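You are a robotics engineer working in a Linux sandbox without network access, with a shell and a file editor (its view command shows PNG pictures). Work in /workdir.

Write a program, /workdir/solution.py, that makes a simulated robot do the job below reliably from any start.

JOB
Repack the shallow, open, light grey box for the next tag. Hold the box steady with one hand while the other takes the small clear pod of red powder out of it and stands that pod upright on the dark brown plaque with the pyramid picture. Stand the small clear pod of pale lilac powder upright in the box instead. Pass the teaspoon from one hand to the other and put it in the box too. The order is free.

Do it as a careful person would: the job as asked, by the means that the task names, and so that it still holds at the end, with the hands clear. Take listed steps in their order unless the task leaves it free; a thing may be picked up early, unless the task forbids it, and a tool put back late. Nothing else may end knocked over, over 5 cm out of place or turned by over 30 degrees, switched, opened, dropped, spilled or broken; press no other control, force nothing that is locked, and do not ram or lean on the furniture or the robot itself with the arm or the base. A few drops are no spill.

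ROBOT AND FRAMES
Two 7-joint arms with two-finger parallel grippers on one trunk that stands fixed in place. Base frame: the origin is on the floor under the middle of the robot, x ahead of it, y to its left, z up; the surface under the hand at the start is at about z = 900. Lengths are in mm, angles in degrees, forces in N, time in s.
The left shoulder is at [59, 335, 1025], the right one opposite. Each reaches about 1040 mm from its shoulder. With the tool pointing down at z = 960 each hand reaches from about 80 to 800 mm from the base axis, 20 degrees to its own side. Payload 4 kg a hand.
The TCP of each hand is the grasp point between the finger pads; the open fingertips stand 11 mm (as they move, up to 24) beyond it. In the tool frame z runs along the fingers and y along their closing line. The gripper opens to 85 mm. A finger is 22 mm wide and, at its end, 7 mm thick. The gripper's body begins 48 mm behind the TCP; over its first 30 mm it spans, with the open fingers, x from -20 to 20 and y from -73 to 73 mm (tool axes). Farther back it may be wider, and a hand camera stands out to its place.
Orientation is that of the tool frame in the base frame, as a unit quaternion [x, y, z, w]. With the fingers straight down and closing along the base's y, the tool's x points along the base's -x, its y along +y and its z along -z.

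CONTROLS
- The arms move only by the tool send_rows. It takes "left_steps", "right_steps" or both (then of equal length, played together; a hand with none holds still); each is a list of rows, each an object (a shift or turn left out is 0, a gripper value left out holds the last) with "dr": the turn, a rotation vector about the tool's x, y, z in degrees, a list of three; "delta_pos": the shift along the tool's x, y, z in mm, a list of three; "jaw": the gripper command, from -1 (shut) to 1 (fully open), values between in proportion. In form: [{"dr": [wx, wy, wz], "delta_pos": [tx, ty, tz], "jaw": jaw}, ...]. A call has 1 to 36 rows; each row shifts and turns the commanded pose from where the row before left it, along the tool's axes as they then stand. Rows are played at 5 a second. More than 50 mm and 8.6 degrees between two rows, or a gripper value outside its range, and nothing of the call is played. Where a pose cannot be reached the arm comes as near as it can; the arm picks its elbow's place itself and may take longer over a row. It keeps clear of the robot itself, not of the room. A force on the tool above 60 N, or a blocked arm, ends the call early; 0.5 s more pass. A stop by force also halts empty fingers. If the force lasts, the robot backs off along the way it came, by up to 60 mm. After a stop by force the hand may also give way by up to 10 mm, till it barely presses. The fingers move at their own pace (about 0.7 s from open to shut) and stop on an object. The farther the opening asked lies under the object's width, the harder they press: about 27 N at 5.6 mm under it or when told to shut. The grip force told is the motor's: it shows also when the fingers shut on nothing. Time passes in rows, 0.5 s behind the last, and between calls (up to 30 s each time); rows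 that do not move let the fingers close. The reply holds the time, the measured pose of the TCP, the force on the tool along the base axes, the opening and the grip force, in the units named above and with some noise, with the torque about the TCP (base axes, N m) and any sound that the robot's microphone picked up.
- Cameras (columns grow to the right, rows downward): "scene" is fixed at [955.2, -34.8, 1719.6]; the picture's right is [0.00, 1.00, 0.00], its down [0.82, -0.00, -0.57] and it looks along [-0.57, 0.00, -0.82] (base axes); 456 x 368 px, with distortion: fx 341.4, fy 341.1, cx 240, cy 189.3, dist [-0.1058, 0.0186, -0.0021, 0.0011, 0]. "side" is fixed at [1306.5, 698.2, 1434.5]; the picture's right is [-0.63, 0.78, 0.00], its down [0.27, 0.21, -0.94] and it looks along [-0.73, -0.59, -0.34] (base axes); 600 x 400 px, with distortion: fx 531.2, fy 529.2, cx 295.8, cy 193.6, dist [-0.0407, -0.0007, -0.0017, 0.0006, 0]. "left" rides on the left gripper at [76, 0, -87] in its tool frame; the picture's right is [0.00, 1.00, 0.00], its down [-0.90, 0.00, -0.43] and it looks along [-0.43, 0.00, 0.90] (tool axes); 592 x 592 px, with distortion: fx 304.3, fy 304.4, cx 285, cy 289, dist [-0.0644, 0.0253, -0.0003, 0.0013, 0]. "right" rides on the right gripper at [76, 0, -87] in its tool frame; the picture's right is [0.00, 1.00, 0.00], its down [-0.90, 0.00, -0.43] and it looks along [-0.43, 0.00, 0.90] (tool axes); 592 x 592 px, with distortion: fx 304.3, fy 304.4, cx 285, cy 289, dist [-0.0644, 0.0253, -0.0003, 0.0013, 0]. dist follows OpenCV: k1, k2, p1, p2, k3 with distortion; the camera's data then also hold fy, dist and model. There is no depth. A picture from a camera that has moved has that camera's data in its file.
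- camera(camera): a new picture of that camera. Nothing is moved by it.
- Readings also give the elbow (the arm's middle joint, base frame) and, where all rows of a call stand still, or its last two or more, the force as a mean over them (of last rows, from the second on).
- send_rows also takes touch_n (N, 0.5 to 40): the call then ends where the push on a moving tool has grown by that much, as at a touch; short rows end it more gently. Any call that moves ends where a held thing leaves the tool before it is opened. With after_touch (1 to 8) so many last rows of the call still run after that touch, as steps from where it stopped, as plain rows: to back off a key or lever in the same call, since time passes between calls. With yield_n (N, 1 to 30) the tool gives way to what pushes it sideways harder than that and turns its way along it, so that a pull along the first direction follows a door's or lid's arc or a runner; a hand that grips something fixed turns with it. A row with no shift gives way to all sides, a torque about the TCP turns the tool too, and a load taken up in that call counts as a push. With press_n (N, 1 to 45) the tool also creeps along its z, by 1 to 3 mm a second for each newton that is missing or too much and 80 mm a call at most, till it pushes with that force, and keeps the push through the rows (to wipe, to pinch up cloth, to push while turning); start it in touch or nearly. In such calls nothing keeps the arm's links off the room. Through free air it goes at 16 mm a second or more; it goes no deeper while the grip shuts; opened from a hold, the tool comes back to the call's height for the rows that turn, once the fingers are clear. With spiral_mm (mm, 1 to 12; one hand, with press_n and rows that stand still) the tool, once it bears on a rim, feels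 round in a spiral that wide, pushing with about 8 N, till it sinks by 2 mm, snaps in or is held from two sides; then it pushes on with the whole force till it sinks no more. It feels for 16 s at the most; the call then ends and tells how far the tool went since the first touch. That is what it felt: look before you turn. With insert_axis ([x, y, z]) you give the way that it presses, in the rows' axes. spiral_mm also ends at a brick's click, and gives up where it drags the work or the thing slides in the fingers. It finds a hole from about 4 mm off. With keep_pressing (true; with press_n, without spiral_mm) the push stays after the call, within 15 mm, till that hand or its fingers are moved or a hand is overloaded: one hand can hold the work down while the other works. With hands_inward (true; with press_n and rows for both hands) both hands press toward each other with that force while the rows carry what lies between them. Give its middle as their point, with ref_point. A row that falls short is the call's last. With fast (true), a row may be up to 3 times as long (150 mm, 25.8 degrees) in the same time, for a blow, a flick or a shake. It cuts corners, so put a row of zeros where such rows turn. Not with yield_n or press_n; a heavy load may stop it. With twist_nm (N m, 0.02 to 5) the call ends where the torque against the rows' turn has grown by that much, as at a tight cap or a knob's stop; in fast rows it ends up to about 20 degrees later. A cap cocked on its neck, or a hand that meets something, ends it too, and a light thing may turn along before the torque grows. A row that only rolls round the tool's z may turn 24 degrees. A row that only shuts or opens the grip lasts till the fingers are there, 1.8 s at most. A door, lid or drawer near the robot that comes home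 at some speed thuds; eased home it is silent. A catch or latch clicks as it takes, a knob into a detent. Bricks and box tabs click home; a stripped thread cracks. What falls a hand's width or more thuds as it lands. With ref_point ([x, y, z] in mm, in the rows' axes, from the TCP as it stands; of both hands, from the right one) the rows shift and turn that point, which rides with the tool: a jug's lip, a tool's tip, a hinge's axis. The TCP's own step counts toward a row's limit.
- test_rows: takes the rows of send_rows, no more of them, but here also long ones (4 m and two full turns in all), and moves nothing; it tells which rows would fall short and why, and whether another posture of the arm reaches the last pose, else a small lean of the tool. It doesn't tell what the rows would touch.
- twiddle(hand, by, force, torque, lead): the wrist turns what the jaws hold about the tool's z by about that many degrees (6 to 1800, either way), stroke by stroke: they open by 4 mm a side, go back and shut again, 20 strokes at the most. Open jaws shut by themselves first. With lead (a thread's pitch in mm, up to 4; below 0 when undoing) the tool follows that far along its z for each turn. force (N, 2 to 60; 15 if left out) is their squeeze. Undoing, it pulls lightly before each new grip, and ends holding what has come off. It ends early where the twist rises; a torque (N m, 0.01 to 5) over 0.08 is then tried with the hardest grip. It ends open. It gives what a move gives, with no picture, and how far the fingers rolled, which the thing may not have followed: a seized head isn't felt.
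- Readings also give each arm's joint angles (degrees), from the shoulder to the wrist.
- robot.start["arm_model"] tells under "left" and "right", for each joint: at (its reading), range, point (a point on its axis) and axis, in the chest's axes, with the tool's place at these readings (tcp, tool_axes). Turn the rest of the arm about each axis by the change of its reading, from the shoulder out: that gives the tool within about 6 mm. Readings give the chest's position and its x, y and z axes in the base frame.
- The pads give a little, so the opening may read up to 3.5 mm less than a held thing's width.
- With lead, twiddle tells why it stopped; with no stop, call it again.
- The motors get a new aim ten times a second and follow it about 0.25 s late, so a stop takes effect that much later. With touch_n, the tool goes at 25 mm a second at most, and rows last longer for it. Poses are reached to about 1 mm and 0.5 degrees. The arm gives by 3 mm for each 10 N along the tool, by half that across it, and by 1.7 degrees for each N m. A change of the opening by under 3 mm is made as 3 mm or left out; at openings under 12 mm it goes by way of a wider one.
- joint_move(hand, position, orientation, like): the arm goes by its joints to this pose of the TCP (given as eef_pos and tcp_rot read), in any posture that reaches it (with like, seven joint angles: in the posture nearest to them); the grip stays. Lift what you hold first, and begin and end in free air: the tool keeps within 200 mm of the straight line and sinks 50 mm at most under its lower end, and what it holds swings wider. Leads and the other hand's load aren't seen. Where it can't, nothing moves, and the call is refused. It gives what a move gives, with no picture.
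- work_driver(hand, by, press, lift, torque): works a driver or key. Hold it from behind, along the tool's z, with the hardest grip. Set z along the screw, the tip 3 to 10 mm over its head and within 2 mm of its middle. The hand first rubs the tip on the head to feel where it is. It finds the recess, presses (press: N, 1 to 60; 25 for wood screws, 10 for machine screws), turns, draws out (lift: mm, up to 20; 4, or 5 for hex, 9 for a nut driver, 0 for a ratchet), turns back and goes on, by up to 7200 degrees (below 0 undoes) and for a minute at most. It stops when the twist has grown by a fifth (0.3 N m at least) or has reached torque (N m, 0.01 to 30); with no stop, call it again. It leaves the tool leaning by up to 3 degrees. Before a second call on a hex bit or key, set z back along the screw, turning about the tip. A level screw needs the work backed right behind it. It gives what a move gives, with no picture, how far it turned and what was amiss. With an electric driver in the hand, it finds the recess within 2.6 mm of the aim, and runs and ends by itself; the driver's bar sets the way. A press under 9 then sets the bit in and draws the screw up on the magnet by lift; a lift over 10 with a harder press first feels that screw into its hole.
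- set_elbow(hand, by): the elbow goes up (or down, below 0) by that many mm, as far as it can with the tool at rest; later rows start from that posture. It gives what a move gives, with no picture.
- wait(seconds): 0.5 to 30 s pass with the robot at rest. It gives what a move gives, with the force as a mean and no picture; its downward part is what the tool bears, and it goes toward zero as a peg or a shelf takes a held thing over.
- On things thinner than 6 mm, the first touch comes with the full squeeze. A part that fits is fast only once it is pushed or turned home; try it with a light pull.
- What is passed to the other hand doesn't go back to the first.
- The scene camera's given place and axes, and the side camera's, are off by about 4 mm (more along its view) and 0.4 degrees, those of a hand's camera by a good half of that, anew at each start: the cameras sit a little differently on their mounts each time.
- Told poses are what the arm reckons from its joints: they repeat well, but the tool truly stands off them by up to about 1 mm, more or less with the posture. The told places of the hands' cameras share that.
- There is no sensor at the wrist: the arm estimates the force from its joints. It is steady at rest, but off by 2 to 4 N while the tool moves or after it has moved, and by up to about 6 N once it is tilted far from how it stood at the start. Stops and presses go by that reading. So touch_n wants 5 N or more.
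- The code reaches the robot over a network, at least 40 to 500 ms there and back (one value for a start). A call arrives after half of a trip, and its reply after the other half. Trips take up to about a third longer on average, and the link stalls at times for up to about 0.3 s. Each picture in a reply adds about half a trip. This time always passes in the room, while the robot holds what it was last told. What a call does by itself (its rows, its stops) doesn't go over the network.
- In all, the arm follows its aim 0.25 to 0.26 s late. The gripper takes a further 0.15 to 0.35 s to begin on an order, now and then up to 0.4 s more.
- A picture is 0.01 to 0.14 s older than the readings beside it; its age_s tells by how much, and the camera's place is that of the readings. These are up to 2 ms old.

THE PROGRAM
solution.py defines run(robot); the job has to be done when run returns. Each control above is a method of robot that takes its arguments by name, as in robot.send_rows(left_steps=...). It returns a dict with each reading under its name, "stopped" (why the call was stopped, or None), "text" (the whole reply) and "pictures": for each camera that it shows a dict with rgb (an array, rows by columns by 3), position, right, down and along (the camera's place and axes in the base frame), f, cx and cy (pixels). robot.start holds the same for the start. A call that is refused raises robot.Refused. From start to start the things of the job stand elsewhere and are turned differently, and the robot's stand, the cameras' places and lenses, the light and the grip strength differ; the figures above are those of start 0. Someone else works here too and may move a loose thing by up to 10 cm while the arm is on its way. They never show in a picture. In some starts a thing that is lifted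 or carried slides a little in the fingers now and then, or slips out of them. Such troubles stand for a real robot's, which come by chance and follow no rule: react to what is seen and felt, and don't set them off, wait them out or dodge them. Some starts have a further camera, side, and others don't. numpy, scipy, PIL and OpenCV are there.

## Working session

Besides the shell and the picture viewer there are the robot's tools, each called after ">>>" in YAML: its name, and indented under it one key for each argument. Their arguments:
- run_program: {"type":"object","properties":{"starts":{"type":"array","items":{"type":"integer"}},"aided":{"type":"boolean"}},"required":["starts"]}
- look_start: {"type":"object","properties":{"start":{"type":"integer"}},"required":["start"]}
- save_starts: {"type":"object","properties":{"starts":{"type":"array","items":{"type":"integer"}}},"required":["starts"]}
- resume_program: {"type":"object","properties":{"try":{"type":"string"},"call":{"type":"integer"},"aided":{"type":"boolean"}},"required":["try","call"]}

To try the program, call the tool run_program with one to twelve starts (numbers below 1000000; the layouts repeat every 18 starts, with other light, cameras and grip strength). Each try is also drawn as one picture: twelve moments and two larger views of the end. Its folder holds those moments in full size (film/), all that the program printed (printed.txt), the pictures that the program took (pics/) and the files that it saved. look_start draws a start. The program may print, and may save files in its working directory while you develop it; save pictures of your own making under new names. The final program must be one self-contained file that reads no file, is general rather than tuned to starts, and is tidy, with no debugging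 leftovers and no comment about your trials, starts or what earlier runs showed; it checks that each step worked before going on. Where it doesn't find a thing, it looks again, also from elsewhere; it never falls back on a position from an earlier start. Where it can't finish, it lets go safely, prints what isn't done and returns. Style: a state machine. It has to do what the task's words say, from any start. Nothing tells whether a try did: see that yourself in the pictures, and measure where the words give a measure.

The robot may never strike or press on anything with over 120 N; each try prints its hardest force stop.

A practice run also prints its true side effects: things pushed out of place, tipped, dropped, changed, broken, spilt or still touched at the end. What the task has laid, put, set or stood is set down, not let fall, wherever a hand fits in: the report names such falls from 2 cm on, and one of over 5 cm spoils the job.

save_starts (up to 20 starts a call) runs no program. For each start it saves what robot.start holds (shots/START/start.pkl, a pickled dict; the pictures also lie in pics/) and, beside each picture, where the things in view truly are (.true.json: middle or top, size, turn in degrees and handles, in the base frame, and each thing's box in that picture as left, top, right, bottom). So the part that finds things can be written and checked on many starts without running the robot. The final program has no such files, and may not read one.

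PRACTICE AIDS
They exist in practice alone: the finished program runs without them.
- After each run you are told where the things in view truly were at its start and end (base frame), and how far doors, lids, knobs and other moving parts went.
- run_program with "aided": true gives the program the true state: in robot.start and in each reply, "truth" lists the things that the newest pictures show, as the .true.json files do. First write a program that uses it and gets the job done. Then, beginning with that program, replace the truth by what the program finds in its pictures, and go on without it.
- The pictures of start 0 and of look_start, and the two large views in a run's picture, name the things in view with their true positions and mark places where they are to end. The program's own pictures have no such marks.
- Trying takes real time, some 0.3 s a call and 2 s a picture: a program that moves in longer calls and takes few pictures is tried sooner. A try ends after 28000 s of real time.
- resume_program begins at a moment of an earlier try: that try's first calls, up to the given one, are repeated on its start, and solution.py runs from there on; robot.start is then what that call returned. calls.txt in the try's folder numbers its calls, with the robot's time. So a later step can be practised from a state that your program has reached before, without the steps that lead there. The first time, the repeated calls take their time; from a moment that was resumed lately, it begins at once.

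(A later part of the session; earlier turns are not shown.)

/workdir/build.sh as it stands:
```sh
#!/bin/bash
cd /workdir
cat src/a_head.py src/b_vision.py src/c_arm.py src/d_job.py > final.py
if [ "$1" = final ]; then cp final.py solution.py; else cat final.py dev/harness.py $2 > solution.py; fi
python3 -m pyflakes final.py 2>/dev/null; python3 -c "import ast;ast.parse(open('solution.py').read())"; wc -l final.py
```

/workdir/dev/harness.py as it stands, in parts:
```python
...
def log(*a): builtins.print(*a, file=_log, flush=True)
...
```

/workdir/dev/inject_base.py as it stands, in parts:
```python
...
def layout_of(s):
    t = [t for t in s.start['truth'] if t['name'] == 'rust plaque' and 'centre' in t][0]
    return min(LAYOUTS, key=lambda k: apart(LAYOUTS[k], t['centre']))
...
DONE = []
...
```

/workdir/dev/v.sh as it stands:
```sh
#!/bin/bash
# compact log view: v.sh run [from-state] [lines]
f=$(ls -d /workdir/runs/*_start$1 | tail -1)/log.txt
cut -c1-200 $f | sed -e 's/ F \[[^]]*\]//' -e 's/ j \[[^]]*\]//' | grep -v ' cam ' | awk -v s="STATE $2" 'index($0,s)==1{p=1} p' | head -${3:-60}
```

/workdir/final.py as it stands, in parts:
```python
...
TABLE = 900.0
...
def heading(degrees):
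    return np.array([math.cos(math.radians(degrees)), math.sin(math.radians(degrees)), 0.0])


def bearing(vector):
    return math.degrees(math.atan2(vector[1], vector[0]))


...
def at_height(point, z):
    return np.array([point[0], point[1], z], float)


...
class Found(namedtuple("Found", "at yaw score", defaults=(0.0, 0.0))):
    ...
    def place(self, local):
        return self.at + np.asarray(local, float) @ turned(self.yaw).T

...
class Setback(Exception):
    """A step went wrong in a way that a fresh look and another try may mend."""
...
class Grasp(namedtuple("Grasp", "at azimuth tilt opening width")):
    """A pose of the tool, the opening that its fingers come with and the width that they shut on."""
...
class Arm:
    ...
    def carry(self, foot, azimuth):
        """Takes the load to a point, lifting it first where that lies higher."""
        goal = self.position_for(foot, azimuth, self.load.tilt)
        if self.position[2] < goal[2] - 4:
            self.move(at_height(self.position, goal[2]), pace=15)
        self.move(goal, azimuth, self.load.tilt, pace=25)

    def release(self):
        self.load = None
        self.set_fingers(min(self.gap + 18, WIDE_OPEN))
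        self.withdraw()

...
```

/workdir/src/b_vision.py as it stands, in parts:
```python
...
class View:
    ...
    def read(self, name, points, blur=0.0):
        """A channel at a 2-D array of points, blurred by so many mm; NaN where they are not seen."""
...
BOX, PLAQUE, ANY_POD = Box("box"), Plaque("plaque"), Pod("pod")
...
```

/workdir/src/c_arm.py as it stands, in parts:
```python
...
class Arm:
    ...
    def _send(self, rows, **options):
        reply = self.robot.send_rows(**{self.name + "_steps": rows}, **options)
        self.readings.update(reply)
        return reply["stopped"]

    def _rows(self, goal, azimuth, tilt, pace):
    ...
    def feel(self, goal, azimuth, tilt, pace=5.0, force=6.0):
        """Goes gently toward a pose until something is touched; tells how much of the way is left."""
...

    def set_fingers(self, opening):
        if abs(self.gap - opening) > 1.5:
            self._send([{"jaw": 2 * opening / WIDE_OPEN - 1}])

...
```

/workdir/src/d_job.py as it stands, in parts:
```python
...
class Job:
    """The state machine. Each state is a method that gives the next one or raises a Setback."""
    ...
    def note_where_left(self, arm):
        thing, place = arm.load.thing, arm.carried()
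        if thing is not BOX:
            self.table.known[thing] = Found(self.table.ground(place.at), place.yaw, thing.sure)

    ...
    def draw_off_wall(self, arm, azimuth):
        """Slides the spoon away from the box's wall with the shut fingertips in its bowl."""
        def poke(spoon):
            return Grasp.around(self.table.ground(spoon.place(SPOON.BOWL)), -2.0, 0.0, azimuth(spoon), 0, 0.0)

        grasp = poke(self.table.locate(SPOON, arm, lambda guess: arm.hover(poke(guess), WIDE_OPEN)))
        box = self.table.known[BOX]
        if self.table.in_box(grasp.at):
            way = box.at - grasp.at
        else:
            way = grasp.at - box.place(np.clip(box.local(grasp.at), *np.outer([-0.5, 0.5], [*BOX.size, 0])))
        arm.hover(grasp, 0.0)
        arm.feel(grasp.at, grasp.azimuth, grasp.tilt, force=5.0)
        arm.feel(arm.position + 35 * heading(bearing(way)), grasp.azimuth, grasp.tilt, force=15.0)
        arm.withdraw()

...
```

>>> run_program:
  starts: [96,114,116,132]
  aided: true

```text
start 96: the program ran to its end; ended at 214 s after 124 calls; force stops 0; side effects: none; picture: runs/014_start96/film.png
truly, at the start (base frame, mm): powder tray middle [500.0, -110.0, 911.0], turned -90.0 degrees; red powder jar middle [500.0, -80.0, 918.0], turned -90.0 degrees; rust plaque middle [515.0, 218.0, 907.0], turned 168.0 degrees; lilac powder jar middle [865.0, 42.0, 914.0], turned 160.0 degrees; powder tray top [500.0, -110.0, 904.0], turned -90.0 degrees; teaspoon middle [533.0, -292.0, 907.0], turned -20.0 degrees; red powder lid middle [500.0, -80.0, 929.0], turned -90.0 degrees; gear stencil middle [688.0, 118.0, 901.0], its own corners [[667.0, 245.0, 902.0], [647.0, -4.0, 900.0], [709.0, -9.0, 901.0], [729.0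, 240.0, 902.0]], 100% lying open
truly, at the end (base frame, mm): powder tray middle [499.0, -113.0, 911.0], turned -90.0 degrees; red powder jar middle [515.0, 218.0, 928.0], turned -90.0 degrees; rust plaque middle [515.0, 218.0, 907.0], turned 168.0 degrees; lilac powder jar middle [521.0, -133.0, 918.0], turned 160.0 degrees; powder tray top [499.0, -113.0, 904.0], turned -90.0 degrees; teaspoon middle [472.0, -113.0, 911.0], turned -90.0 degrees; red powder lid middle [515.0, 218.0, 939.0], turned -90.0 degrees; heat tool middle [665.0, -425.0, 928.0], turned -90.0 degrees; heat tool switch middle [700.0, -425.0, 961.0], slid to 0.0 (shut 0.0, open 12.0); lilac powder lid middle [521.0, -133.0, 929.0], turned 160.0 degrees; wooden rubbing stick middle [695.0, 492.0, 902.0], turned -142.0 degrees
truly, parts that move: heat tool switch slides from 0 (shut) to 12 (open) mm: 0 at the start, 0 to 0 on the way, 0 at the end
PASS_SPOON: injected: the held thing left the tool

start 114: the program ran to its end; ended at 236 s after 172 calls; force stops 0; side effects: none; picture: runs/014_start114/film.png
truly, at the start (base frame, mm): powder tray middle [500.0, -110.0, 911.0], turned -90.0 degrees; red powder jar middle [500.0, -80.0, 918.0], turned -90.0 degrees; rust plaque middle [515.0, 218.0, 907.0], turned 168.0 degrees; lilac powder jar middle [865.0, 42.0, 914.0], turned 160.0 degrees; powder tray top [500.0, -110.0, 904.0], turned -90.0 degrees; teaspoon middle [533.0, -292.0, 907.0], turned -20.0 degrees; red powder lid middle [500.0, -80.0, 929.0], turned -90.0 degrees; long board middle [725.0, -180.0, 903.0], turned -90.0 degrees; heat tool middle [665.0, -425.0, 928.0], turned -90.0 degrees; heat tool switch middle [700.0, -425.0, 961.0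], slid to 0.0 (shut 0.0, open 12.0); gear stencil middle [688.0, 118.0, 901.0], its own corners [[667.0, 245.0, 902.0], [647.0, -4.0, 900.0], [709.0, -9.0, 901.0], [729.0, 240.0, 902.0]], 100% lying open; wave stencil middle [719.0, 4.0, 900.0], its own corners [[701.0, 60.0, 901.0], [697.0, -50.0, 900.0], [737.0, -51.0, 900.0], [741.0, 59.0, 901.0]], 100% lying open
truly, at the end (base frame, mm): powder tray middle [499.0, -111.0, 911.0], turned -90.0 degrees; red powder jar middle [517.0, 218.0, 928.0], turned -90.0 degrees; rust plaque middle [515.0, 218.0, 907.0], turned 168.0 degrees; lilac powder jar middle [521.0, -130.0, 918.0], turned 160.0 degrees; powder tray top [499.0, -111.0, 904.0], turned -90.0 degrees; teaspoon middle [469.0, -111.0, 911.0], turned -90.0 degrees; red powder lid middle [517.0, 218.0, 939.0], turned -90.0 degrees; heat tool middle [665.0, -425.0, 928.0], turned -90.0 degrees; heat tool switch middle [700.0, -425.0, 961.0], slid to 0.0 (shut 0.0, open 12.0); lilac powder lid middle [521.0, -130.0, 929.0], turned 160.0 degrees; wooden rubbing stick middle [695.0, 493.0, 902.0], turned -142.0 degrees
truly, parts that move: heat tool switch slides from 0 (shut) to 12 (open) mm: 0 at the start, 0 to 0 on the way, 0 at the end
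TAKE_SPOON: the teaspoon is no longer between the fingers
TAKE_SPOON: stopped in row 2 (right hand): the held thing left the tool; the commanded pose is now the measure
TAKE_SPOON: the teaspoon has left the right hand
PASS_SPOON: injected: the held thing left the tool
TAKE_SPOON: stopped in row 1 (right hand): the held thing left the tool; the commanded pose is now the measure

start 116: the program ran to its end; ended at 174 s after 118 calls; force stops 0; side effects: none; picture: runs/014_start116/film.png
truly, at the start (base frame, mm): powder tray middle [500.0, -110.0, 911.0], turned -90.0 degrees; red powder jar middle [500.0, -80.0, 918.0], turned -90.0 degrees; rust plaque middle [509.0, 192.0, 907.0], turned 97.0 degrees; lilac powder jar middle [865.0, 42.0, 914.0], turned 160.0 degrees; powder tray top [500.0, -110.0, 904.0], turned -90.0 degrees; teaspoon middle [567.0, -278.0, 907.0], turned 29.0 degrees; red powder lid middle [500.0, -80.0, 929.0], turned -90.0 degrees; gear stencil middle [688.0, 118.0, 901.0], its own corners [[667.0, 245.0, 902.0], [647.0, -4.0, 900.0], [709.0, -9.0, 901.0], [729.0, 240.0, 902.0]], 100% lying open; wave stencil middle [719.0, 4.0, 900.0], its own corners [[701.0, 60.0, 901.0], [697.0, -50.0, 900.0], [737.0, -51.0, 900.0], [741.0, 59.0, 901.0]], 100% lying open; word stencil middle [784.0, 146.0, 901.0], its own corners [[692.0, 229.0, 901.0], [699.0, 57.0, 900.0], [876.0, 64.0, 900.0], [870.0, 236.0, 901.0]], 100% lying open
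truly, at the end (base frame, mm): powder tray middle [497.0, -117.0, 911.0], turned -89.0 degrees; red powder jar middle [511.0, 191.0, 928.0], turned -91.0 degrees; rust plaque middle [509.0, 192.0, 907.0], turned 97.0 degrees; lilac powder jar middle [519.0, -136.0, 918.0], turned 160.0 degrees; powder tray top [497.0, -117.0, 904.0], turned -89.0 degrees; teaspoon middle [468.0, -118.0, 911.0], turned -87.0 degrees; red powder lid middle [511.0, 191.0, 939.0], turned -91.0 degrees; heat tool middle [665.0, -425.0, 928.0], turned -90.0 degrees; lilac powder lid middle [519.0, -136.0, 929.0], turned 160.0 degrees; heat tool switch middle [700.0, -425.0, 961.0], slid to 0.0 (shut 0.0, open 12.0); wooden rubbing stick middle [695.0, 492.0, 902.0], turned -142.0 degrees
truly, parts that move: heat tool switch slides from 0 (shut) to 12 (open) mm: 0 at the start, 0 to 0 on the way, 0 at the end
TAKE_SPOON: the teaspoon is no longer between the fingers
PASS_SPOON: injected: the held thing left the tool

start 132: the program ran to its end; ended at 183 s after 111 calls; force stops 0; side effects: none; picture: runs/014_start132/film.png
truly, at the start (base frame, mm): powder tray middle [500.0, -110.0, 911.0], turned -90.0 degrees; red powder jar middle [500.0, -80.0, 918.0], turned -90.0 degrees; rust plaque middle [515.0, 218.0, 907.0], turned 168.0 degrees; lilac powder jar middle [865.0, 42.0, 914.0], turned 160.0 degrees; powder tray top [500.0, -110.0, 904.0], turned -90.0 degrees; teaspoon middle [533.0, -292.0, 907.0], turned -20.0 degrees; red powder lid middle [500.0, -80.0, 929.0], turned -90.0 degrees; gear stencil middle [688.0, 118.0, 901.0], its own corners [[667.0, 245.0, 902.0], [647.0, -4.0, 900.0], [709.0, -9.0, 901.0], [729.0, 240.0, 902.0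]], 100% lying open
truly, at the end (base frame, mm): powder tray middle [499.0, -110.0, 911.0], turned -90.0 degrees; red powder jar middle [516.0, 217.0, 928.0], turned -90.0 degrees; rust plaque middle [515.0, 218.0, 907.0], turned 168.0 degrees; lilac powder jar middle [523.0, -130.0, 918.0], turned 160.0 degrees; powder tray top [499.0, -110.0, 904.0], turned -90.0 degrees; teaspoon middle [473.0, -107.0, 912.0], turned -89.0 degrees; red powder lid middle [516.0, 217.0, 939.0], turned -90.0 degrees; heat tool middle [665.0, -425.0, 928.0], turned -90.0 degrees; heat tool switch middle [700.0, -425.0, 961.0], slid to 0.0 (shut 0.0, open 12.0); lilac powder lid middle [523.0, -130.0, 929.0], turned 160.0 degrees; wooden rubbing stick middle [695.0, 492.0, 902.0], turned -142.0 degrees
truly, parts that move: heat tool switch slides from 0 (shut) to 12 (open) mm: 0 at the start, 0 to 0 on the way, 0 at the end
PASS_SPOON: injected: the held thing left the tool
```

```bash
cd /workdir && cat > dev/f2.py <<'E'
FAULTS = {}
# layout: (spot in the box's frame, yaw)
SPOTS = {0: ((0, -101, 0), 0), 1: ((0, -88, 0), -25), 2: ((-74, 0, 0), -90), 3: ((-40, -10, 0), -90), 4: ((0, -80, 0), -80), 5: ((-10, -95, 0), -12)}
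_ps = Job.pass_spoon
def _ps2(self):
    k = layout_of(self.table.robot)
    if k in SPOTS and not DONE and self.right.load:
        DONE.append(1); spot, yaw = SPOTS[k]; box = self.table.known[BOX]
        self.right.carry(at_height(box.place(spot), self.SPOON_HEIGHT), box.yaw + yaw)
        self.right.carry(at_height(box.place(spot), TABLE + 16), box.yaw + yaw)
        self.note_where_left(self.right); self.right.release()
        self.table.failed_grasps += [Grasp(np.zeros(3), 0, 0, 0, 0)] * 2
        log('      INJECTED LAY'); raise Setback('injected')
    return _ps(self)
Job.pass_spoon = _ps2
E
cat dev/inject_base.py dev/f2.py > dev/x.py; ./build.sh dev dev/x.py; dev/v.sh 114 take_spoon 100 | grep -E "STATE|!!|T teaspoon|STOP" | cut -c1-170
```

```text
1044 final.py
STATE take_spoon
      T teaspoon [598.0, -271.0, 907.0] yaw -21.0 tilt 0
!! TAKE_SPOON: the teaspoon is no longer between the fingers
STATE take_spoon
   55 t84 send_ r n=5 [593.4, -257.7, 972.3] gap 0.0 STOP stopped in row 2 (right hand): the held thing left the tool; the commanded pose is now the m
!! TAKE_SPOON: stopped in row 2 (right hand): the held thing left the tool; the commanded pose is now the measured one
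STATE take_spoon
      T teaspoon [577.0, -263.0, 907.0] yaw -20.0 tilt 5
!! TAKE_SPOON: the teaspoon has left the right hand
   67 t97 send_ r n=2 [584.2, -266.6, 980.3] gap 0.0 STOP stopped in row 1 (right hand): the held thing left the tool; the commanded pose is now the m
STATE take_spoon
      T teaspoon [555.0, -250.0, 907.0] yaw -27.0 tilt 13
STATE pass_spoon
!! PASS_SPOON: injected: the held thing left the tool
STATE pass_spoon
STATE take_spoon
      T teaspoon [506.0, -131.0, 911.0] yaw -61.0 tilt 18
STATE rest_spoon
STATE take_spoon
      T teaspoon [480.0, -250.0, 907.0] yaw 2.0 tilt 18
   106 t148 send_ r n=4 [486.7, -231.9, 972.2] gap 0.0 STOP stopped in row 1 (right hand): the held thing left the tool; the commanded pose is now the
!! TAKE_SPOON: stopped in row 1 (right hand): the held thing left the tool; the commanded pose is now the measured one
STATE take_spoon
      T teaspoon [460.0, -248.0, 907.0] yaw 2.0 tilt 13
```

>>> run_program:
  starts: [108,109,110,111,112,113]
  aided: true

```text
start 108: the program ran to its end; ended at 189 s after 118 calls; force stops 0; side effects: none; picture: runs/015_start108/film.png
truly, at the start (base frame, mm): powder tray middle [400.0, -110.0, 911.0], turned -90.0 degrees; red powder jar middle [400.0, -80.0, 918.0], turned -90.0 degrees; rust plaque middle [446.0, 126.0, 907.0], turned -11.0 degrees; lilac powder jar middle [765.0, 42.0, 914.0], turned 160.0 degrees; powder tray top [400.0, -110.0, 904.0], turned -90.0 degrees; teaspoon middle [528.0, -95.0, 907.0], turned 85.0 degrees; red powder lid middle [400.0, -80.0, 929.0], turned -90.0 degrees; long board middle [625.0, -180.0, 903.0], turned -90.0 degrees; heat tool switch middle [600.0, -425.0, 961.0], slid to 0.0 (shut 0.0, open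 12.0); heat tool middle [565.0, -425.0, 928.0], turned -90.0 degrees; wave stencil middle [619.0, 4.0, 900.0], its own corners [[601.0, 60.0, 901.0], [597.0, -50.0, 900.0], [637.0, -51.0, 900.0], [641.0, 59.0, 901.0]], 100% lying open; remedy word stamp middle [720.0, -168.0, 912.0], turned -103.0 degrees; gear stencil middle [588.0, 118.0, 901.0], its own corners [[567.0, 245.0, 902.0], [547.0, -4.0, 900.0], [609.0, -9.0, 901.0], [629.0, 240.0, 902.0]], 100% lying open; blue art tile middle [688.0, 7.0, 902.0], turned -105.0 degrees; cream mount board middle [745.0, -295.0, 901.0], turned -86.0 degrees; curious word stamp middle [770.0, -150.0, 912.0], turned -81.0 degrees
truly, at the end (base frame, mm): powder tray middle [400.0, -105.0, 911.0], turned -90.0 degrees; red powder jar middle [443.0, 126.0, 928.0], turned -90.0 degrees; rust plaque middle [446.0, 126.0, 907.0], turned -11.0 degrees; lilac powder jar middle [420.0, -124.0, 918.0], turned 160.0 degrees; powder tray top [400.0, -105.0, 904.0], turned -90.0 degrees; teaspoon middle [373.0, -102.0, 911.0], turned -89.0 degrees; heat tool switch middle [600.0, -425.0, 961.0], slid to 0.0 (shut 0.0, open 12.0); heat tool middle [565.0, -425.0, 928.0], turned -90.0 degrees; wooden rubbing stick middle [595.0, 492.0, 902.0], turned -142.0 degrees; red powder lid middle [443.0, 126.0, 939.0], turned -90.0 degrees; lilac powder lid middle [420.0, -124.0, 929.0], turned 160.0 degrees; frosted table mat middle [690.0, 441.0, 901.0], turned -90.0 degrees; brown craft sheet middle [692.0, 438.0, 901.0], its own corners [[543.0, 639.0, 901.0], [542.0, 239.0, 901.0], [841.0, 238.0, 901.0], [842.0, 638.0, 901.0]], 100% lying open; long board middle [625.0, -180.0, 903.0], turned -90.0 degrees; rub-on transfer sheet middle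 [546.0, 689.0, 901.0], its own corners [[424.0, 729.0, 900.0], [468.0, 587.0, 901.0], [668.0, 649.0, 902.0], [625.0, 790.0, 900.0]], 100% lying open; gear stencil middle [588.0, 118.0, 901.0], its own corners [[567.0, 245.0, 902.0], [547.0, -4.0, 900.0], [609.0, -9.0, 901.0], [629.0, 240.0, 902.0]], 100% lying open
truly, parts that move: heat tool switch slides from 0 (shut) to 12 (open) mm: 0 at the start, 0 to 0 on the way, 0 at the end
PASS_SPOON: injected

start 109: the program ran to its end; ended at 308 s after 176 calls; force stops 0; side effects: none; picture: runs/015_start109/film.png
truly, at the start (base frame, mm): powder tray middle [450.0, -110.0, 911.0], turned -90.0 degrees; red powder jar middle [450.0, -80.0, 918.0], turned -90.0 degrees; rust plaque middle [479.0, 121.0, 907.0], turned -102.0 degrees; lilac powder jar middle [815.0, 42.0, 914.0], turned 160.0 degrees; powder tray top [450.0, -110.0, 904.0], turned -90.0 degrees; teaspoon middle [539.0, -299.0, 907.0], turned -68.0 degrees; red powder lid middle [450.0, -80.0, 929.0], turned -90.0 degrees; long board middle [675.0, -180.0, 903.0], turned -90.0 degrees; heat tool switch middle [650.0, -425.0, 961.0], slid to 0.0 (shut 0.0, open 12.0); heat tool middle [615.0, -425.0, 928.0], turned -90.0 degrees; gear stencil middle [638.0, 118.0, 901.0], its own corners [[617.0, 245.0, 902.0], [597.0, -4.0, 900.0], [659.0, -9.0, 901.0], [679.0, 240.0, 902.0]], 100% lying open; wave stencil middle [669.0, 4.0, 900.0], its own corners [[651.0, 60.0, 901.0], [647.0, -50.0, 900.0], [687.0, -51.0, 900.0], [691.0, 59.0, 901.0]], 100% lying open; remedy word stamp middle [770.0, -168.0, 912.0], turned -103.0 degrees
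truly, at the end (base frame, mm): powder tray middle [450.0, -109.0, 911.0], turned -89.0 degrees; red powder jar middle [481.0, 120.0, 928.0], turned -90.0 degrees; rust plaque middle [479.0, 121.0, 907.0], turned -102.0 degrees; lilac powder jar middle [475.0, -128.0, 918.0], turned 161.0 degrees; powder tray top [450.0, -109.0, 904.0], turned -89.0 degrees; teaspoon middle [427.0, -109.0, 911.0], turned -89.0 degrees; heat tool switch middle [650.0, -425.0, 961.0], slid to 0.0 (shut 0.0, open 12.0); heat tool middle [615.0, -425.0, 928.0], turned -90.0 degrees; lilac powder lid middle [475.0, -128.0, 929.0], turned 161.0 degrees; red powder lid middle [481.0, 120.0, 939.0], turned -90.0 degrees; wooden rubbing stick middle [645.0, 492.0, 902.0], turned -142.0 degrees; frosted table mat middle [740.0, 441.0, 901.0], turned -90.0 degrees; long board middle [675.0, -180.0, 903.0], turned -90.0 degrees; brown craft sheet middle [742.0, 438.0, 901.0], its own corners [[593.0, 639.0, 901.0], [592.0, 239.0, 901.0], [891.0, 238.0, 901.0], [892.0, 638.0, 901.0]], 100% lying open
truly, parts that move: heat tool switch slides from 0 (shut) to 12 (open) mm: 0 at the start, 0 to 0 on the way, 0 at the end
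PASS_SPOON: injected
TAKE_SPOON: the fingers did not shut on the teaspoon
TAKE_SPOON: the fingers did not shut on the teaspoon
TAKE_SPOON: the fingers did not shut on the teaspoon

start 110: the program ran to its end; ended at 218 s after 145 calls; force stops 0; side effects: none; picture: runs/015_start110/film.png
truly, at the start (base frame, mm): powder tray middle [450.0, -110.0, 911.0], turned -90.0 degrees; red powder jar middle [450.0, -80.0, 918.0], turned -90.0 degrees; rust plaque middle [498.0, 128.0, 907.0], turned 146.0 degrees; lilac powder jar middle [815.0, 42.0, 914.0], turned 160.0 degrees; powder tray top [450.0, -110.0, 904.0], turned -90.0 degrees; teaspoon middle [547.0, -316.0, 907.0], turned -25.0 degrees; red powder lid middle [450.0, -80.0, 929.0], turned -90.0 degrees; long board middle [675.0, -180.0, 903.0], turned -90.0 degrees; heat tool middle [615.0, -425.0, 928.0], turned -90.0 degrees; heat tool switch middle [650.0, -425.0, 961.0], slid to 0.0 (shut 0.0, open 12.0); wave stencil middle [669.0, 4.0, 900.0], its own corners [[651.0, 60.0, 901.0], [647.0, -50.0, 900.0], [687.0, -51.0, 900.0], [691.0, 59.0, 901.0]], 100% lying open; remedy word stamp middle [770.0, -168.0, 912.0], turned -103.0 degrees; blue art tile middle [738.0, 7.0, 902.0], turned -105.0 degrees; gear stencil middle [638.0, 118.0, 901.0], its own corners [[617.0, 245.0, 902.0], [597.0, -4.0, 900.0], [659.0, -9.0, 901.0], [679.0, 240.0, 902.0]], 100% lying open; cream mount board middle [795.0, -295.0, 901.0], turned -86.0 degrees; curious word stamp middle [820.0, -150.0, 912.0], turned -81.0 degrees
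truly, at the end (base frame, mm): powder tray middle [452.0, -109.0, 911.0], turned -90.0 degrees; red powder jar middle [494.0, 127.0, 928.0], turned -90.0 degrees; rust plaque middle [498.0, 128.0, 907.0], turned 146.0 degrees; lilac powder jar middle [472.0, -130.0, 918.0], turned 159.0 degrees; powder tray top [452.0, -109.0, 904.0], turned -90.0 degrees; teaspoon middle [427.0, -107.0, 911.0], turned -91.0 degrees; heat tool switch middle [650.0, -425.0, 961.0], slid to 0.0 (shut 0.0, open 12.0); heat tool middle [615.0, -425.0, 928.0], turned -90.0 degrees; lilac powder lid middle [472.0, -130.0, 929.0], turned 159.0 degrees; red powder lid middle [494.0, 127.0, 939.0], turned -90.0 degrees; wooden rubbing stick middle [645.0, 492.0, 902.0], turned -142.0 degrees; rub-on transfer sheet middle [596.0, 689.0, 901.0], its own corners [[474.0, 729.0, 900.0], [518.0, 587.0, 901.0], [718.0, 649.0, 902.0], [675.0, 790.0, 900.0]], 100% lying open; frosted table mat middle [740.0, 441.0, 901.0], turned -90.0 degrees; brown craft sheet middle [742.0, 438.0, 901.0], its own corners [[593.0, 639.0, 901.0], [592.0, 239.0, 901.0], [891.0, 238.0, 901.0], [892.0, 638.0, 901.0]], 100% lying open; long board middle [675.0, -180.0, 903.0], turned -90.0 degrees
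truly, parts that move: heat tool switch slides from 0 (shut) to 12 (open) mm: 0 at the start, 0 to 0 on the way, 0 at the end
PASS_SPOON: injected
TAKE_SPOON: stopped in row 3 (right hand): the held thing left the tool; the commanded pose is now the measure

start 111: the program ran to its end; ended at 240 s after 132 calls; force stops 0; side effects: none; picture: runs/015_start111/film.png
truly, at the start (base frame, mm): powder tray middle [450.0, -110.0, 911.0], turned -90.0 degrees; red powder jar middle [450.0, -80.0, 918.0], turned -90.0 degrees; rust plaque middle [447.0, 284.0, 907.0], turned 138.0 degrees; lilac powder jar middle [815.0, 42.0, 914.0], turned 160.0 degrees; powder tray top [450.0, -110.0, 904.0], turned -90.0 degrees; teaspoon middle [456.0, -417.0, 907.0], turned 92.0 degrees; red powder lid middle [450.0, -80.0, 929.0], turned -90.0 degrees; gear stencil middle [638.0, 118.0, 901.0], its own corners [[617.0, 245.0, 902.0], [597.0, -4.0, 900.0], [659.0, -9.0, 901.0], [679.0, 240.0, 902.0]], 100% lying open; wave stencil middle [669.0, 4.0, 900.0], its own corners [[651.0, 60.0, 901.0], [647.0, -50.0, 900.0], [687.0, -51.0, 900.0], [691.0, 59.0, 901.0]], 100% lying open; word stencil middle [734.0, 146.0, 901.0], its own corners [[642.0, 229.0, 901.0], [649.0, 57.0, 900.0], [826.0, 64.0, 900.0], [820.0, 236.0, 901.0]], 100% lying open; blue art tile middle [738.0, 7.0, 902.0], turned -105.0 degrees; long board middle [675.0, -180.0, 903.0], turned -90.0 degrees; lilac powder lid middle [815.0, 42.0, 925.0], turned 160.0 degrees
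truly, at the end (base frame, mm): powder tray middle [452.0, -102.0, 911.0], turned -89.0 degrees; red powder jar middle [449.0, 285.0, 928.0], turned -90.0 degrees; rust plaque middle [447.0, 284.0, 907.0], turned 138.0 degrees; lilac powder jar middle [474.0, -119.0, 918.0], turned 161.0 degrees; powder tray top [452.0, -102.0, 904.0], turned -89.0 degrees; teaspoon middle [425.0, -103.0, 911.0], turned -90.0 degrees; red powder lid middle [449.0, 285.0, 939.0], turned -90.0 degrees; heat tool switch middle [650.0, -425.0, 961.0], slid to 0.0 (shut 0.0, open 12.0); heat tool middle [615.0, -425.0, 928.0], turned -90.0 degrees; lilac powder lid middle [474.0, -119.0, 929.0], turned 161.0 degrees; wooden rubbing stick middle [645.0, 492.0, 902.0], turned -142.0 degrees; rub-on transfer sheet middle [596.0, 689.0, 901.0], its own corners [[474.0, 729.0, 900.0], [518.0, 587.0, 901.0], [718.0, 649.0, 902.0], [675.0, 790.0, 900.0]], 100% lying open; frosted table mat middle [740.0, 441.0, 901.0], turned -90.0 degrees; brown craft sheet middle [742.0, 438.0, 901.0], its own corners [[593.0, 639.0, 901.0], [592.0, 239.0, 901.0], [891.0, 238.0, 901.0], [892.0, 638.0, 901.0]], 100% lying open; long board middle [675.0, -180.0, 903.0], turned -90.0 degrees
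truly, parts that move: heat tool switch slides from 0 (shut) to 12 (open) mm: 0 at the start, 0 to 0 on the way, 0 at the end
PASS_SPOON: injected

start 112: the program ran to its end; ended at 204 s after 133 calls; force stops 0; side effects: none; picture: runs/015_start112/film.png
truly, at the start (base frame, mm): powder tray middle [400.0, -160.0, 911.0], turned -90.0 degrees; red powder jar middle [400.0, -130.0, 918.0], turned -90.0 degrees; rust plaque middle [405.0, 159.0, 907.0], turned 35.0 degrees; lilac powder jar middle [765.0, -8.0, 914.0], turned 160.0 degrees; powder tray top [400.0, -160.0, 904.0], turned -90.0 degrees; teaspoon middle [355.0, -388.0, 907.0], turned -31.0 degrees; red powder lid middle [400.0, -130.0, 929.0], turned -90.0 degrees; gear stencil middle [588.0, 68.0, 901.0], its own corners [[567.0, 195.0, 902.0], [547.0, -54.0, 900.0], [609.0, -59.0, 901.0], [629.0, 190.0, 902.0]], 100% lying open; long board middle [625.0, -230.0, 903.0], turned -90.0 degrees; wave stencil middle [619.0, -46.0, 900.0], its own corners [[601.0, 10.0, 901.0], [597.0, -100.0, 900.0], [637.0, -101.0, 900.0], [641.0, 9.0, 901.0]], 100% lying open; word stencil middle [684.0, 96.0, 901.0], its own corners [[592.0, 179.0, 901.0], [599.0, 7.0, 900.0], [776.0, 14.0, 900.0], [770.0, 186.0, 901.0]], 100% lying open
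truly, at the end (base frame, mm): powder tray middle [397.0, -158.0, 911.0], turned -90.0 degrees; red powder jar middle [404.0, 160.0, 928.0], turned -90.0 degrees; rust plaque middle [405.0, 159.0, 907.0], turned 35.0 degrees; lilac powder jar middle [418.0, -181.0, 918.0], turned 158.0 degrees; powder tray top [397.0, -158.0, 904.0], turned -90.0 degrees; teaspoon middle [369.0, -156.0, 911.0], turned -92.0 degrees; heat tool switch middle [600.0, -475.0, 961.0], slid to 0.0 (shut 0.0, open 12.0); heat tool middle [565.0, -475.0, 928.0], turned -90.0 degrees; lilac powder lid middle [418.0, -181.0, 929.0], turned 158.0 degrees; red powder lid middle [404.0, 160.0, 939.0], turned -90.0 degrees; wooden rubbing stick middle [595.0, 442.0, 902.0], turned -142.0 degrees; rub-on transfer sheet middle [546.0, 639.0, 901.0], its own corners [[424.0, 679.0, 900.0], [468.0, 537.0, 901.0], [668.0, 599.0, 902.0], [625.0, 740.0, 900.0]], 100% lying open; long board middle [625.0, -230.0, 903.0], turned -90.0 degrees; frosted table mat middle [690.0, 391.0, 901.0], turned -90.0 degrees; brown craft sheet middle [692.0, 388.0, 901.0], its own corners [[543.0, 589.0, 901.0], [542.0, 189.0, 901.0], [841.0, 188.0, 901.0], [842.0, 588.0, 901.0]], 100% lying open
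truly, parts that move: heat tool switch slides from 0 (shut) to 12 (open) mm: 0 at the start, 0 to 0 on the way, 0 at the end
PASS_SPOON: injected

start 113: the program ran to its end; ended at 212 s after 118 calls; force stops 0; side effects: none; picture: runs/015_start113/film.png
truly, at the start (base frame, mm): powder tray middle [450.0, -60.0, 911.0], turned -90.0 degrees; red powder jar middle [450.0, -30.0, 918.0], turned -90.0 degrees; rust plaque middle [454.0, 330.0, 907.0], turned 62.0 degrees; lilac powder jar middle [815.0, 92.0, 914.0], turned 160.0 degrees; powder tray top [450.0, -60.0, 904.0], turned -90.0 degrees; teaspoon middle [651.0, -259.0, 907.0], turned -128.0 degrees; red powder lid middle [450.0, -30.0, 929.0], turned -90.0 degrees; long board middle [675.0, -130.0, 903.0], turned -90.0 degrees; wave stencil middle [669.0, 54.0, 900.0], its own corners [[651.0, 110.0, 901.0], [647.0, 0.0, 900.0], [687.0, -1.0, 900.0], [691.0, 109.0, 901.0]], 100% lying open; gear stencil middle [638.0, 168.0, 901.0], its own corners [[617.0, 295.0, 902.0], [597.0, 46.0, 900.0], [659.0, 41.0, 901.0], [679.0, 290.0, 902.0]], 100% lying open; heat tool switch middle [650.0, -375.0, 961.0], slid to 0.0 (shut 0.0, open 12.0); heat tool middle [615.0, -375.0, 928.0], turned -90.0 degrees; remedy word stamp middle [770.0, -118.0, 912.0], turned -103.0 degrees; blue art tile middle [738.0, 57.0, 902.0], turned -105.0 degrees; curious word stamp middle [820.0, -100.0, 912.0], turned -81.0 degrees; word stencil middle [734.0, 196.0, 901.0], its own corners [[642.0, 279.0, 901.0], [649.0, 107.0, 900.0], [826.0, 114.0, 900.0], [820.0, 286.0, 901.0]], 100% lying open
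truly, at the end (base frame, mm): powder tray middle [453.0, -55.0, 911.0], turned -91.0 degrees; red powder jar middle [457.0, 330.0, 928.0], turned -90.0 degrees; rust plaque middle [454.0, 330.0, 907.0], turned 62.0 degrees; lilac powder jar middle [477.0, -77.0, 918.0], turned 157.0 degrees; powder tray top [453.0, -55.0, 904.0], turned -91.0 degrees; teaspoon middle [428.0, -54.0, 911.0], turned -90.0 degrees; red powder lid middle [457.0, 330.0, 939.0], turned -90.0 degrees; heat tool switch middle [650.0, -375.0, 961.0], slid to 0.0 (shut 0.0, open 12.0); heat tool middle [615.0, -375.0, 928.0], turned -90.0 degrees; wooden rubbing stick middle [645.0, 542.0, 902.0], turned -142.0 degrees; lilac powder lid middle [477.0, -77.0, 929.0], turned 157.0 degrees; gear stencil middle [638.0, 168.0, 901.0], its own corners [[617.0, 295.0, 902.0], [597.0, 46.0, 900.0], [659.0, 41.0, 901.0], [679.0, 290.0, 902.0]], 100% lying open
truly, parts that move: heat tool switch slides from 0 (shut) to 12 (open) mm: 0 at the start, 0 to 0 on the way, 0 at the end; red ink pad lid turns from 0 (shut) to 180 (open) degrees: 180 at the start, 180 to 180 on the way, 180 at the end
PASS_SPOON: injected
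```

```bash
cd /workdir && for s in 108 109 110 111 112 113; do echo == $s; sed -n '/INJECTED/,$p' runs/015_start$s/log.txt | grep -E "STATE|!!|T teaspoon|T powder tray|STOP" | sed '/sight_spoon/,$d' | cut -c1-75; done
```

```text
== 108
!! PASS_SPOON: injected
STATE pass_spoon
STATE take_spoon
      T powder tray [400.0, -105.0, 911.0] yaw -90.0 tilt 0
      T teaspoon [396.0, -213.0, 907.0] yaw -1.0 tilt 18
   54 t96 send_ r n=15 touch [439.1, -213.1, 930.5] gap 0.0 F [-0.4, -0.1, 
   55 t97 send_ r n=1 touch [439.3, -212.9, 930.5] gap 0.0 F [0.5, -1.8, 1.
      T teaspoon [396.0, -225.0, 907.0] yaw -10.0 tilt 18
STATE pass_spoon
      T teaspoon [372.0, -111.0, 952.0] yaw -89.0 tilt 13
== 109
!! PASS_SPOON: injected
STATE pass_spoon
STATE take_spoon
      T powder tray [451.0, -109.0, 911.0] yaw -89.0 tilt 0
      T teaspoon [448.0, -196.0, 920.0] yaw -26.0 tilt 19
   58 t111 send_ r n=15 touch [494.9, -217.4, 930.9] gap 0.0 F [-1.5, 0.8, 
   59 t112 send_ r n=1 touch [494.7, -217.4, 930.9] gap 0.0 F [-1.3, 1.0, -
      T teaspoon [445.0, -207.0, 919.0] yaw -22.0 tilt 23
!! TAKE_SPOON: the fingers did not shut on the teaspoon
STATE take_spoon
!! TAKE_SPOON: the fingers did not shut on the teaspoon
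STATE take_spoon
   86 t156 send_ r n=15 touch [487.4, -225.7, 932.2] gap 0.0 F [-1.6, 1.4, 
   87 t157 send_ r n=2 touch [487.6, -225.4, 932.1] gap 0.0 F [-0.8, 0.8, -
      T teaspoon [441.0, -211.0, 918.0] yaw -17.0 tilt 22
!! TAKE_SPOON: the fingers did not shut on the teaspoon
STATE take_spoon
STATE rest_spoon
STATE take_spoon
      T teaspoon [422.0, -254.0, 907.0] yaw 3.0 tilt 18
STATE pass_spoon
      T teaspoon [425.0, -112.0, 953.0] yaw -88.0 tilt 17
== 110
!! PASS_SPOON: injected
STATE pass_spoon
STATE take_spoon
      T powder tray [453.0, -110.0, 911.0] yaw -90.0 tilt 0
      T teaspoon [378.0, -107.0, 907.0] yaw -90.0 tilt 0
   54 t91 send_ r n=15 touch [378.5, -151.8, 930.2] gap 0.0 F [-0.5, -0.1, 
      T teaspoon [372.0, -106.0, 907.0] yaw -92.0 tilt 18
   66 t106 send_ r n=3 [423.0, -115.4, 972.8] gap 0.0 F [0.5, 0.4, 2.3] j [
!! TAKE_SPOON: stopped in row 3 (right hand): the held thing left the tool;
STATE take_spoon
      T teaspoon [423.0, -111.0, 911.0] yaw -102.0 tilt 2
STATE rest_spoon
STATE take_spoon
      T teaspoon [430.0, -249.0, 907.0] yaw 0.0 tilt 0
STATE pass_spoon
      T teaspoon [423.0, -110.0, 953.0] yaw -91.0 tilt 5
== 111
!! PASS_SPOON: injected
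STATE pass_spoon
STATE take_spoon
      T powder tray [447.0, -112.0, 911.0] yaw -90.0 tilt 0
      T teaspoon [410.0, -116.0, 911.0] yaw -90.0 tilt 0
   54 t109 send_ r n=14 touch [413.4, -159.8, 934.3] gap 0.0 F [0.6, -2.2, 
      T powder tray [454.0, -103.0, 911.0] yaw -89.0 tilt 0
      T teaspoon [429.0, -91.0, 911.0] yaw -87.0 tilt 13
STATE rest_spoon
STATE take_spoon
      T teaspoon [431.0, -251.0, 907.0] yaw -3.0 tilt 13
STATE pass_spoon
      T teaspoon [425.0, -110.0, 954.0] yaw -92.0 tilt 13
== 112
!! PASS_SPOON: injected
STATE pass_spoon
STATE take_spoon
      T powder tray [397.0, -159.0, 911.0] yaw -91.0 tilt 0
      T teaspoon [398.0, -240.0, 921.0] yaw -77.0 tilt 16
   57 t94 send_ r n=15 touch [411.5, -281.8, 934.6] gap 0.0 F [-1.8, 0.7, 2
   58 t95 send_ r n=2 touch [411.7, -281.6, 934.2] gap 0.0 F [-1.6, 1.8, 1.
      T teaspoon [396.0, -239.0, 921.0] yaw -76.0 tilt 16
STATE rest_spoon
STATE take_spoon
      T teaspoon [381.0, -298.0, 907.0] yaw 1.0 tilt 0
STATE pass_spoon
      T teaspoon [372.0, -158.0, 954.0] yaw -91.0 tilt 8
== 113
!! PASS_SPOON: injected
STATE pass_spoon
STATE take_spoon
      T powder tray [453.0, -55.0, 911.0] yaw -91.0 tilt 0
      T teaspoon [428.0, -154.0, 907.0] yaw -10.0 tilt 18
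   54 t107 send_ r n=15 touch [470.5, -161.9, 929.8] gap 0.0 F [0.3, -0.9, 
      T teaspoon [429.0, -159.0, 907.0] yaw -16.0 tilt 18
STATE pass_spoon
      T teaspoon [424.0, -57.0, 954.0] yaw -88.0 tilt 21
```

```bash
cd /workdir && python3 - <<'E'
p='src/d_job.py'
s=open(p).read()
s=s.replace("arm.feel(arm.position + 35 * heading(bearing(way)), grasp.azimuth, grasp.tilt, force=15.0)","arm.drag(25 * heading(bearing(way)))")
open(p,'w').write(s)
p='src/c_arm.py'
s=open(p).read()
s=s.replace('''    def set_fingers(self, opening):''','''    def drag(self, way):
        """Slides along the ground, pressing lightly on what lies under the fingertips."""
        self._send([{}] * 3 + self._rows(self.position + way, self.azimuth, self.tilt, 3.0), press_n=5.0)

    def set_fingers(self, opening):''')
open(p,'w').write(s)
E
./build.sh dev dev/x.py
```

```text
1048 final.py
```

>>> run_program:
  starts: [108,109,111]
  aided: true

```text
start 108: the program ran to its end; ended at 184 s after 116 calls; force stops 0; side effects: none; picture: runs/016_start108/film.png
truly, at the start (base frame, mm): powder tray middle [400.0, -110.0, 911.0], turned -90.0 degrees; red powder jar middle [400.0, -80.0, 918.0], turned -90.0 degrees; rust plaque middle [446.0, 126.0, 907.0], turned -11.0 degrees; lilac powder jar middle [765.0, 42.0, 914.0], turned 160.0 degrees; powder tray top [400.0, -110.0, 904.0], turned -90.0 degrees; teaspoon middle [528.0, -95.0, 907.0], turned 85.0 degrees; red powder lid middle [400.0, -80.0, 929.0], turned -90.0 degrees; long board middle [625.0, -180.0, 903.0], turned -90.0 degrees; heat tool switch middle [600.0, -425.0, 961.0], slid to 0.0 (shut 0.0, open 12.0); heat tool middle [565.0, -425.0, 928.0], turned -90.0 degrees; wave stencil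 middle [619.0, 4.0, 900.0], its own corners [[601.0, 60.0, 901.0], [597.0, -50.0, 900.0], [637.0, -51.0, 900.0], [641.0, 59.0, 901.0]], 100% lying open; remedy word stamp middle [720.0, -168.0, 912.0], turned -103.0 degrees; gear stencil middle [588.0, 118.0, 901.0], its own corners [[567.0, 245.0, 902.0], [547.0, -4.0, 900.0], [609.0, -9.0, 901.0], [629.0, 240.0, 902.0]], 100% lying open; blue art tile middle [688.0, 7.0, 902.0], turned -105.0 degrees; cream mount board middle [745.0, -295.0, 901.0], turned -86.0 degrees; curious word stamp middle [770.0, -150.0, 912.0], turned -81.0 degrees
truly, at the end (base frame, mm): powder tray middle [400.0, -105.0, 911.0], turned -90.0 degrees; red powder jar middle [443.0, 127.0, 928.0], turned -90.0 degrees; rust plaque middle [446.0, 126.0, 907.0], turned -11.0 degrees; lilac powder jar middle [421.0, -124.0, 918.0], turned 159.0 degrees; powder tray top [400.0, -105.0, 904.0], turned -90.0 degrees; teaspoon middle [373.0, -103.0, 911.0], turned -89.0 degrees; heat tool switch middle [600.0, -425.0, 961.0], slid to 0.0 (shut 0.0, open 12.0); heat tool middle [565.0, -425.0, 928.0], turned -90.0 degrees; wooden rubbing stick middle [595.0, 492.0, 902.0], turned -142.0 degrees; red powder lid middle [443.0, 127.0, 939.0], turned -90.0 degrees; lilac powder lid middle [421.0, -124.0, 929.0], turned 159.0 degrees; frosted table mat middle [690.0, 441.0, 901.0], turned -90.0 degrees; brown craft sheet middle [692.0, 438.0, 901.0], its own corners [[543.0, 639.0, 901.0], [542.0, 239.0, 901.0], [841.0, 238.0, 901.0], [842.0, 638.0, 901.0]], 100% lying open; long board middle [625.0, -180.0, 903.0], turned -90.0 degrees; rub-on transfer sheet middle [546.0, 689.0, 901.0], its own corners [[424.0, 729.0, 900.0], [468.0, 587.0, 901.0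], [668.0, 649.0, 902.0], [625.0, 790.0, 900.0]], 100% lying open; gear stencil middle [588.0, 118.0, 901.0], its own corners [[567.0, 245.0, 902.0], [547.0, -4.0, 900.0], [609.0, -9.0, 901.0], [629.0, 240.0, 902.0]], 100% lying open
truly, parts that move: heat tool switch slides from 0 (shut) to 12 (open) mm: 0 at the start, 0 to 0 on the way, 0 at the end
PASS_SPOON: injected

start 109: the program ran to its end; ended at 242 s after 139 calls; force stops 0; side effects: none; picture: runs/016_start109/film.png
truly, at the start (base frame, mm): powder tray middle [450.0, -110.0, 911.0], turned -90.0 degrees; red powder jar middle [450.0, -80.0, 918.0], turned -90.0 degrees; rust plaque middle [479.0, 121.0, 907.0], turned -102.0 degrees; lilac powder jar middle [815.0, 42.0, 914.0], turned 160.0 degrees; powder tray top [450.0, -110.0, 904.0], turned -90.0 degrees; teaspoon middle [539.0, -299.0, 907.0], turned -68.0 degrees; red powder lid middle [450.0, -80.0, 929.0], turned -90.0 degrees; long board middle [675.0, -180.0, 903.0], turned -90.0 degrees; heat tool switch middle [650.0, -425.0, 961.0], slid to 0.0 (shut 0.0, open 12.0); heat tool middle [615.0, -425.0, 928.0], turned -90.0 degrees; gear stencil middle [638.0, 118.0, 901.0], its own corners [[617.0, 245.0, 902.0], [597.0, -4.0, 900.0], [659.0, -9.0, 901.0], [679.0, 240.0, 902.0]], 100% lying open; wave stencil middle [669.0, 4.0, 900.0], its own corners [[651.0, 60.0, 901.0], [647.0, -50.0, 900.0], [687.0, -51.0, 900.0], [691.0, 59.0, 901.0]], 100% lying open; remedy word stamp middle [770.0, -168.0, 912.0], turned -103.0 degrees
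truly, at the end (base frame, mm): powder tray middle [451.0, -107.0, 911.0], turned -89.0 degrees; red powder jar middle [481.0, 120.0, 928.0], turned -90.0 degrees; rust plaque middle [479.0, 121.0, 907.0], turned -102.0 degrees; lilac powder jar middle [475.0, -126.0, 918.0], turned 161.0 degrees; powder tray top [451.0, -107.0, 904.0], turned -89.0 degrees; teaspoon middle [419.0, -109.0, 911.0], turned -90.0 degrees; heat tool switch middle [650.0, -425.0, 961.0], slid to 0.0 (shut 0.0, open 12.0); heat tool middle [615.0, -425.0, 928.0], turned -90.0 degrees; lilac powder lid middle [475.0, -126.0, 929.0], turned 161.0 degrees; red powder lid middle [481.0, 120.0, 939.0], turned -90.0 degrees; wooden rubbing stick middle [645.0, 492.0, 902.0], turned -142.0 degrees; frosted table mat middle [740.0, 441.0, 901.0], turned -90.0 degrees; brown craft sheet middle [742.0, 438.0, 901.0], its own corners [[593.0, 639.0, 901.0], [592.0, 239.0, 901.0], [891.0, 238.0, 901.0], [892.0, 638.0, 901.0]], 100% lying open; long board middle [675.0, -180.0, 903.0], turned -90.0 degrees
truly, parts that move: heat tool switch slides from 0 (shut) to 12 (open) mm: 0 at the start, 0 to 0 on the way, 0 at the end
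PASS_SPOON: injected

start 111: the program ran to its end; ended at 236 s after 128 calls; force stops 0; side effects: none; picture: runs/016_start111/film.png
truly, at the start (base frame, mm): powder tray middle [450.0, -110.0, 911.0], turned -90.0 degrees; red powder jar middle [450.0, -80.0, 918.0], turned -90.0 degrees; rust plaque middle [447.0, 284.0, 907.0], turned 138.0 degrees; lilac powder jar middle [815.0, 42.0, 914.0], turned 160.0 degrees; powder tray top [450.0, -110.0, 904.0], turned -90.0 degrees; teaspoon middle [456.0, -417.0, 907.0], turned 92.0 degrees; red powder lid middle [450.0, -80.0, 929.0], turned -90.0 degrees; gear stencil middle [638.0, 118.0, 901.0], its own corners [[617.0, 245.0, 902.0], [597.0, -4.0, 900.0], [659.0, -9.0, 901.0], [679.0, 240.0, 902.0]], 100% lying open; wave stencil middle [669.0, 4.0, 900.0], its own corners [[651.0, 60.0, 901.0], [647.0, -50.0, 900.0], [687.0, -51.0, 900.0], [691.0, 59.0, 901.0]], 100% lying open; word stencil middle [734.0, 146.0, 901.0], its own corners [[642.0, 229.0, 901.0], [649.0, 57.0, 900.0], [826.0, 64.0, 900.0], [820.0, 236.0, 901.0]], 100% lying open; blue art tile middle [738.0, 7.0, 902.0], turned -105.0 degrees; long board middle [675.0, -180.0, 903.0], turned -90.0 degrees; lilac powder lid middle [815.0, 42.0, 925.0], turned 160.0 degrees
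truly, at the end (base frame, mm): powder tray middle [453.0, -102.0, 911.0], turned -90.0 degrees; red powder jar middle [447.0, 284.0, 928.0], turned -90.0 degrees; rust plaque middle [447.0, 284.0, 907.0], turned 138.0 degrees; lilac powder jar middle [474.0, -118.0, 918.0], turned 160.0 degrees; powder tray top [453.0, -102.0, 904.0], turned -90.0 degrees; teaspoon middle [427.0, -100.0, 911.0], turned -90.0 degrees; red powder lid middle [447.0, 284.0, 939.0], turned -90.0 degrees; heat tool switch middle [650.0, -425.0, 961.0], slid to 0.0 (shut 0.0, open 12.0); heat tool middle [615.0, -425.0, 928.0], turned -90.0 degrees; lilac powder lid middle [474.0, -118.0, 929.0], turned 160.0 degrees; wooden rubbing stick middle [645.0, 492.0, 902.0], turned -142.0 degrees; rub-on transfer sheet middle [596.0, 689.0, 901.0], its own corners [[474.0, 729.0, 900.0], [518.0, 587.0, 901.0], [718.0, 649.0, 902.0], [675.0, 790.0, 900.0]], 100% lying open; frosted table mat middle [740.0, 441.0, 901.0], turned -90.0 degrees; brown craft sheet middle [742.0, 438.0, 901.0], its own corners [[593.0, 639.0, 901.0], [592.0, 239.0, 901.0], [891.0, 238.0, 901.0], [892.0, 638.0, 901.0]], 100% lying open; long board middle [675.0, -180.0, 903.0], turned -90.0 degrees
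truly, parts that move: heat tool switch slides from 0 (shut) to 12 (open) mm: 0 at the start, 0 to 0 on the way, 0 at the end
PASS_SPOON: injected
```

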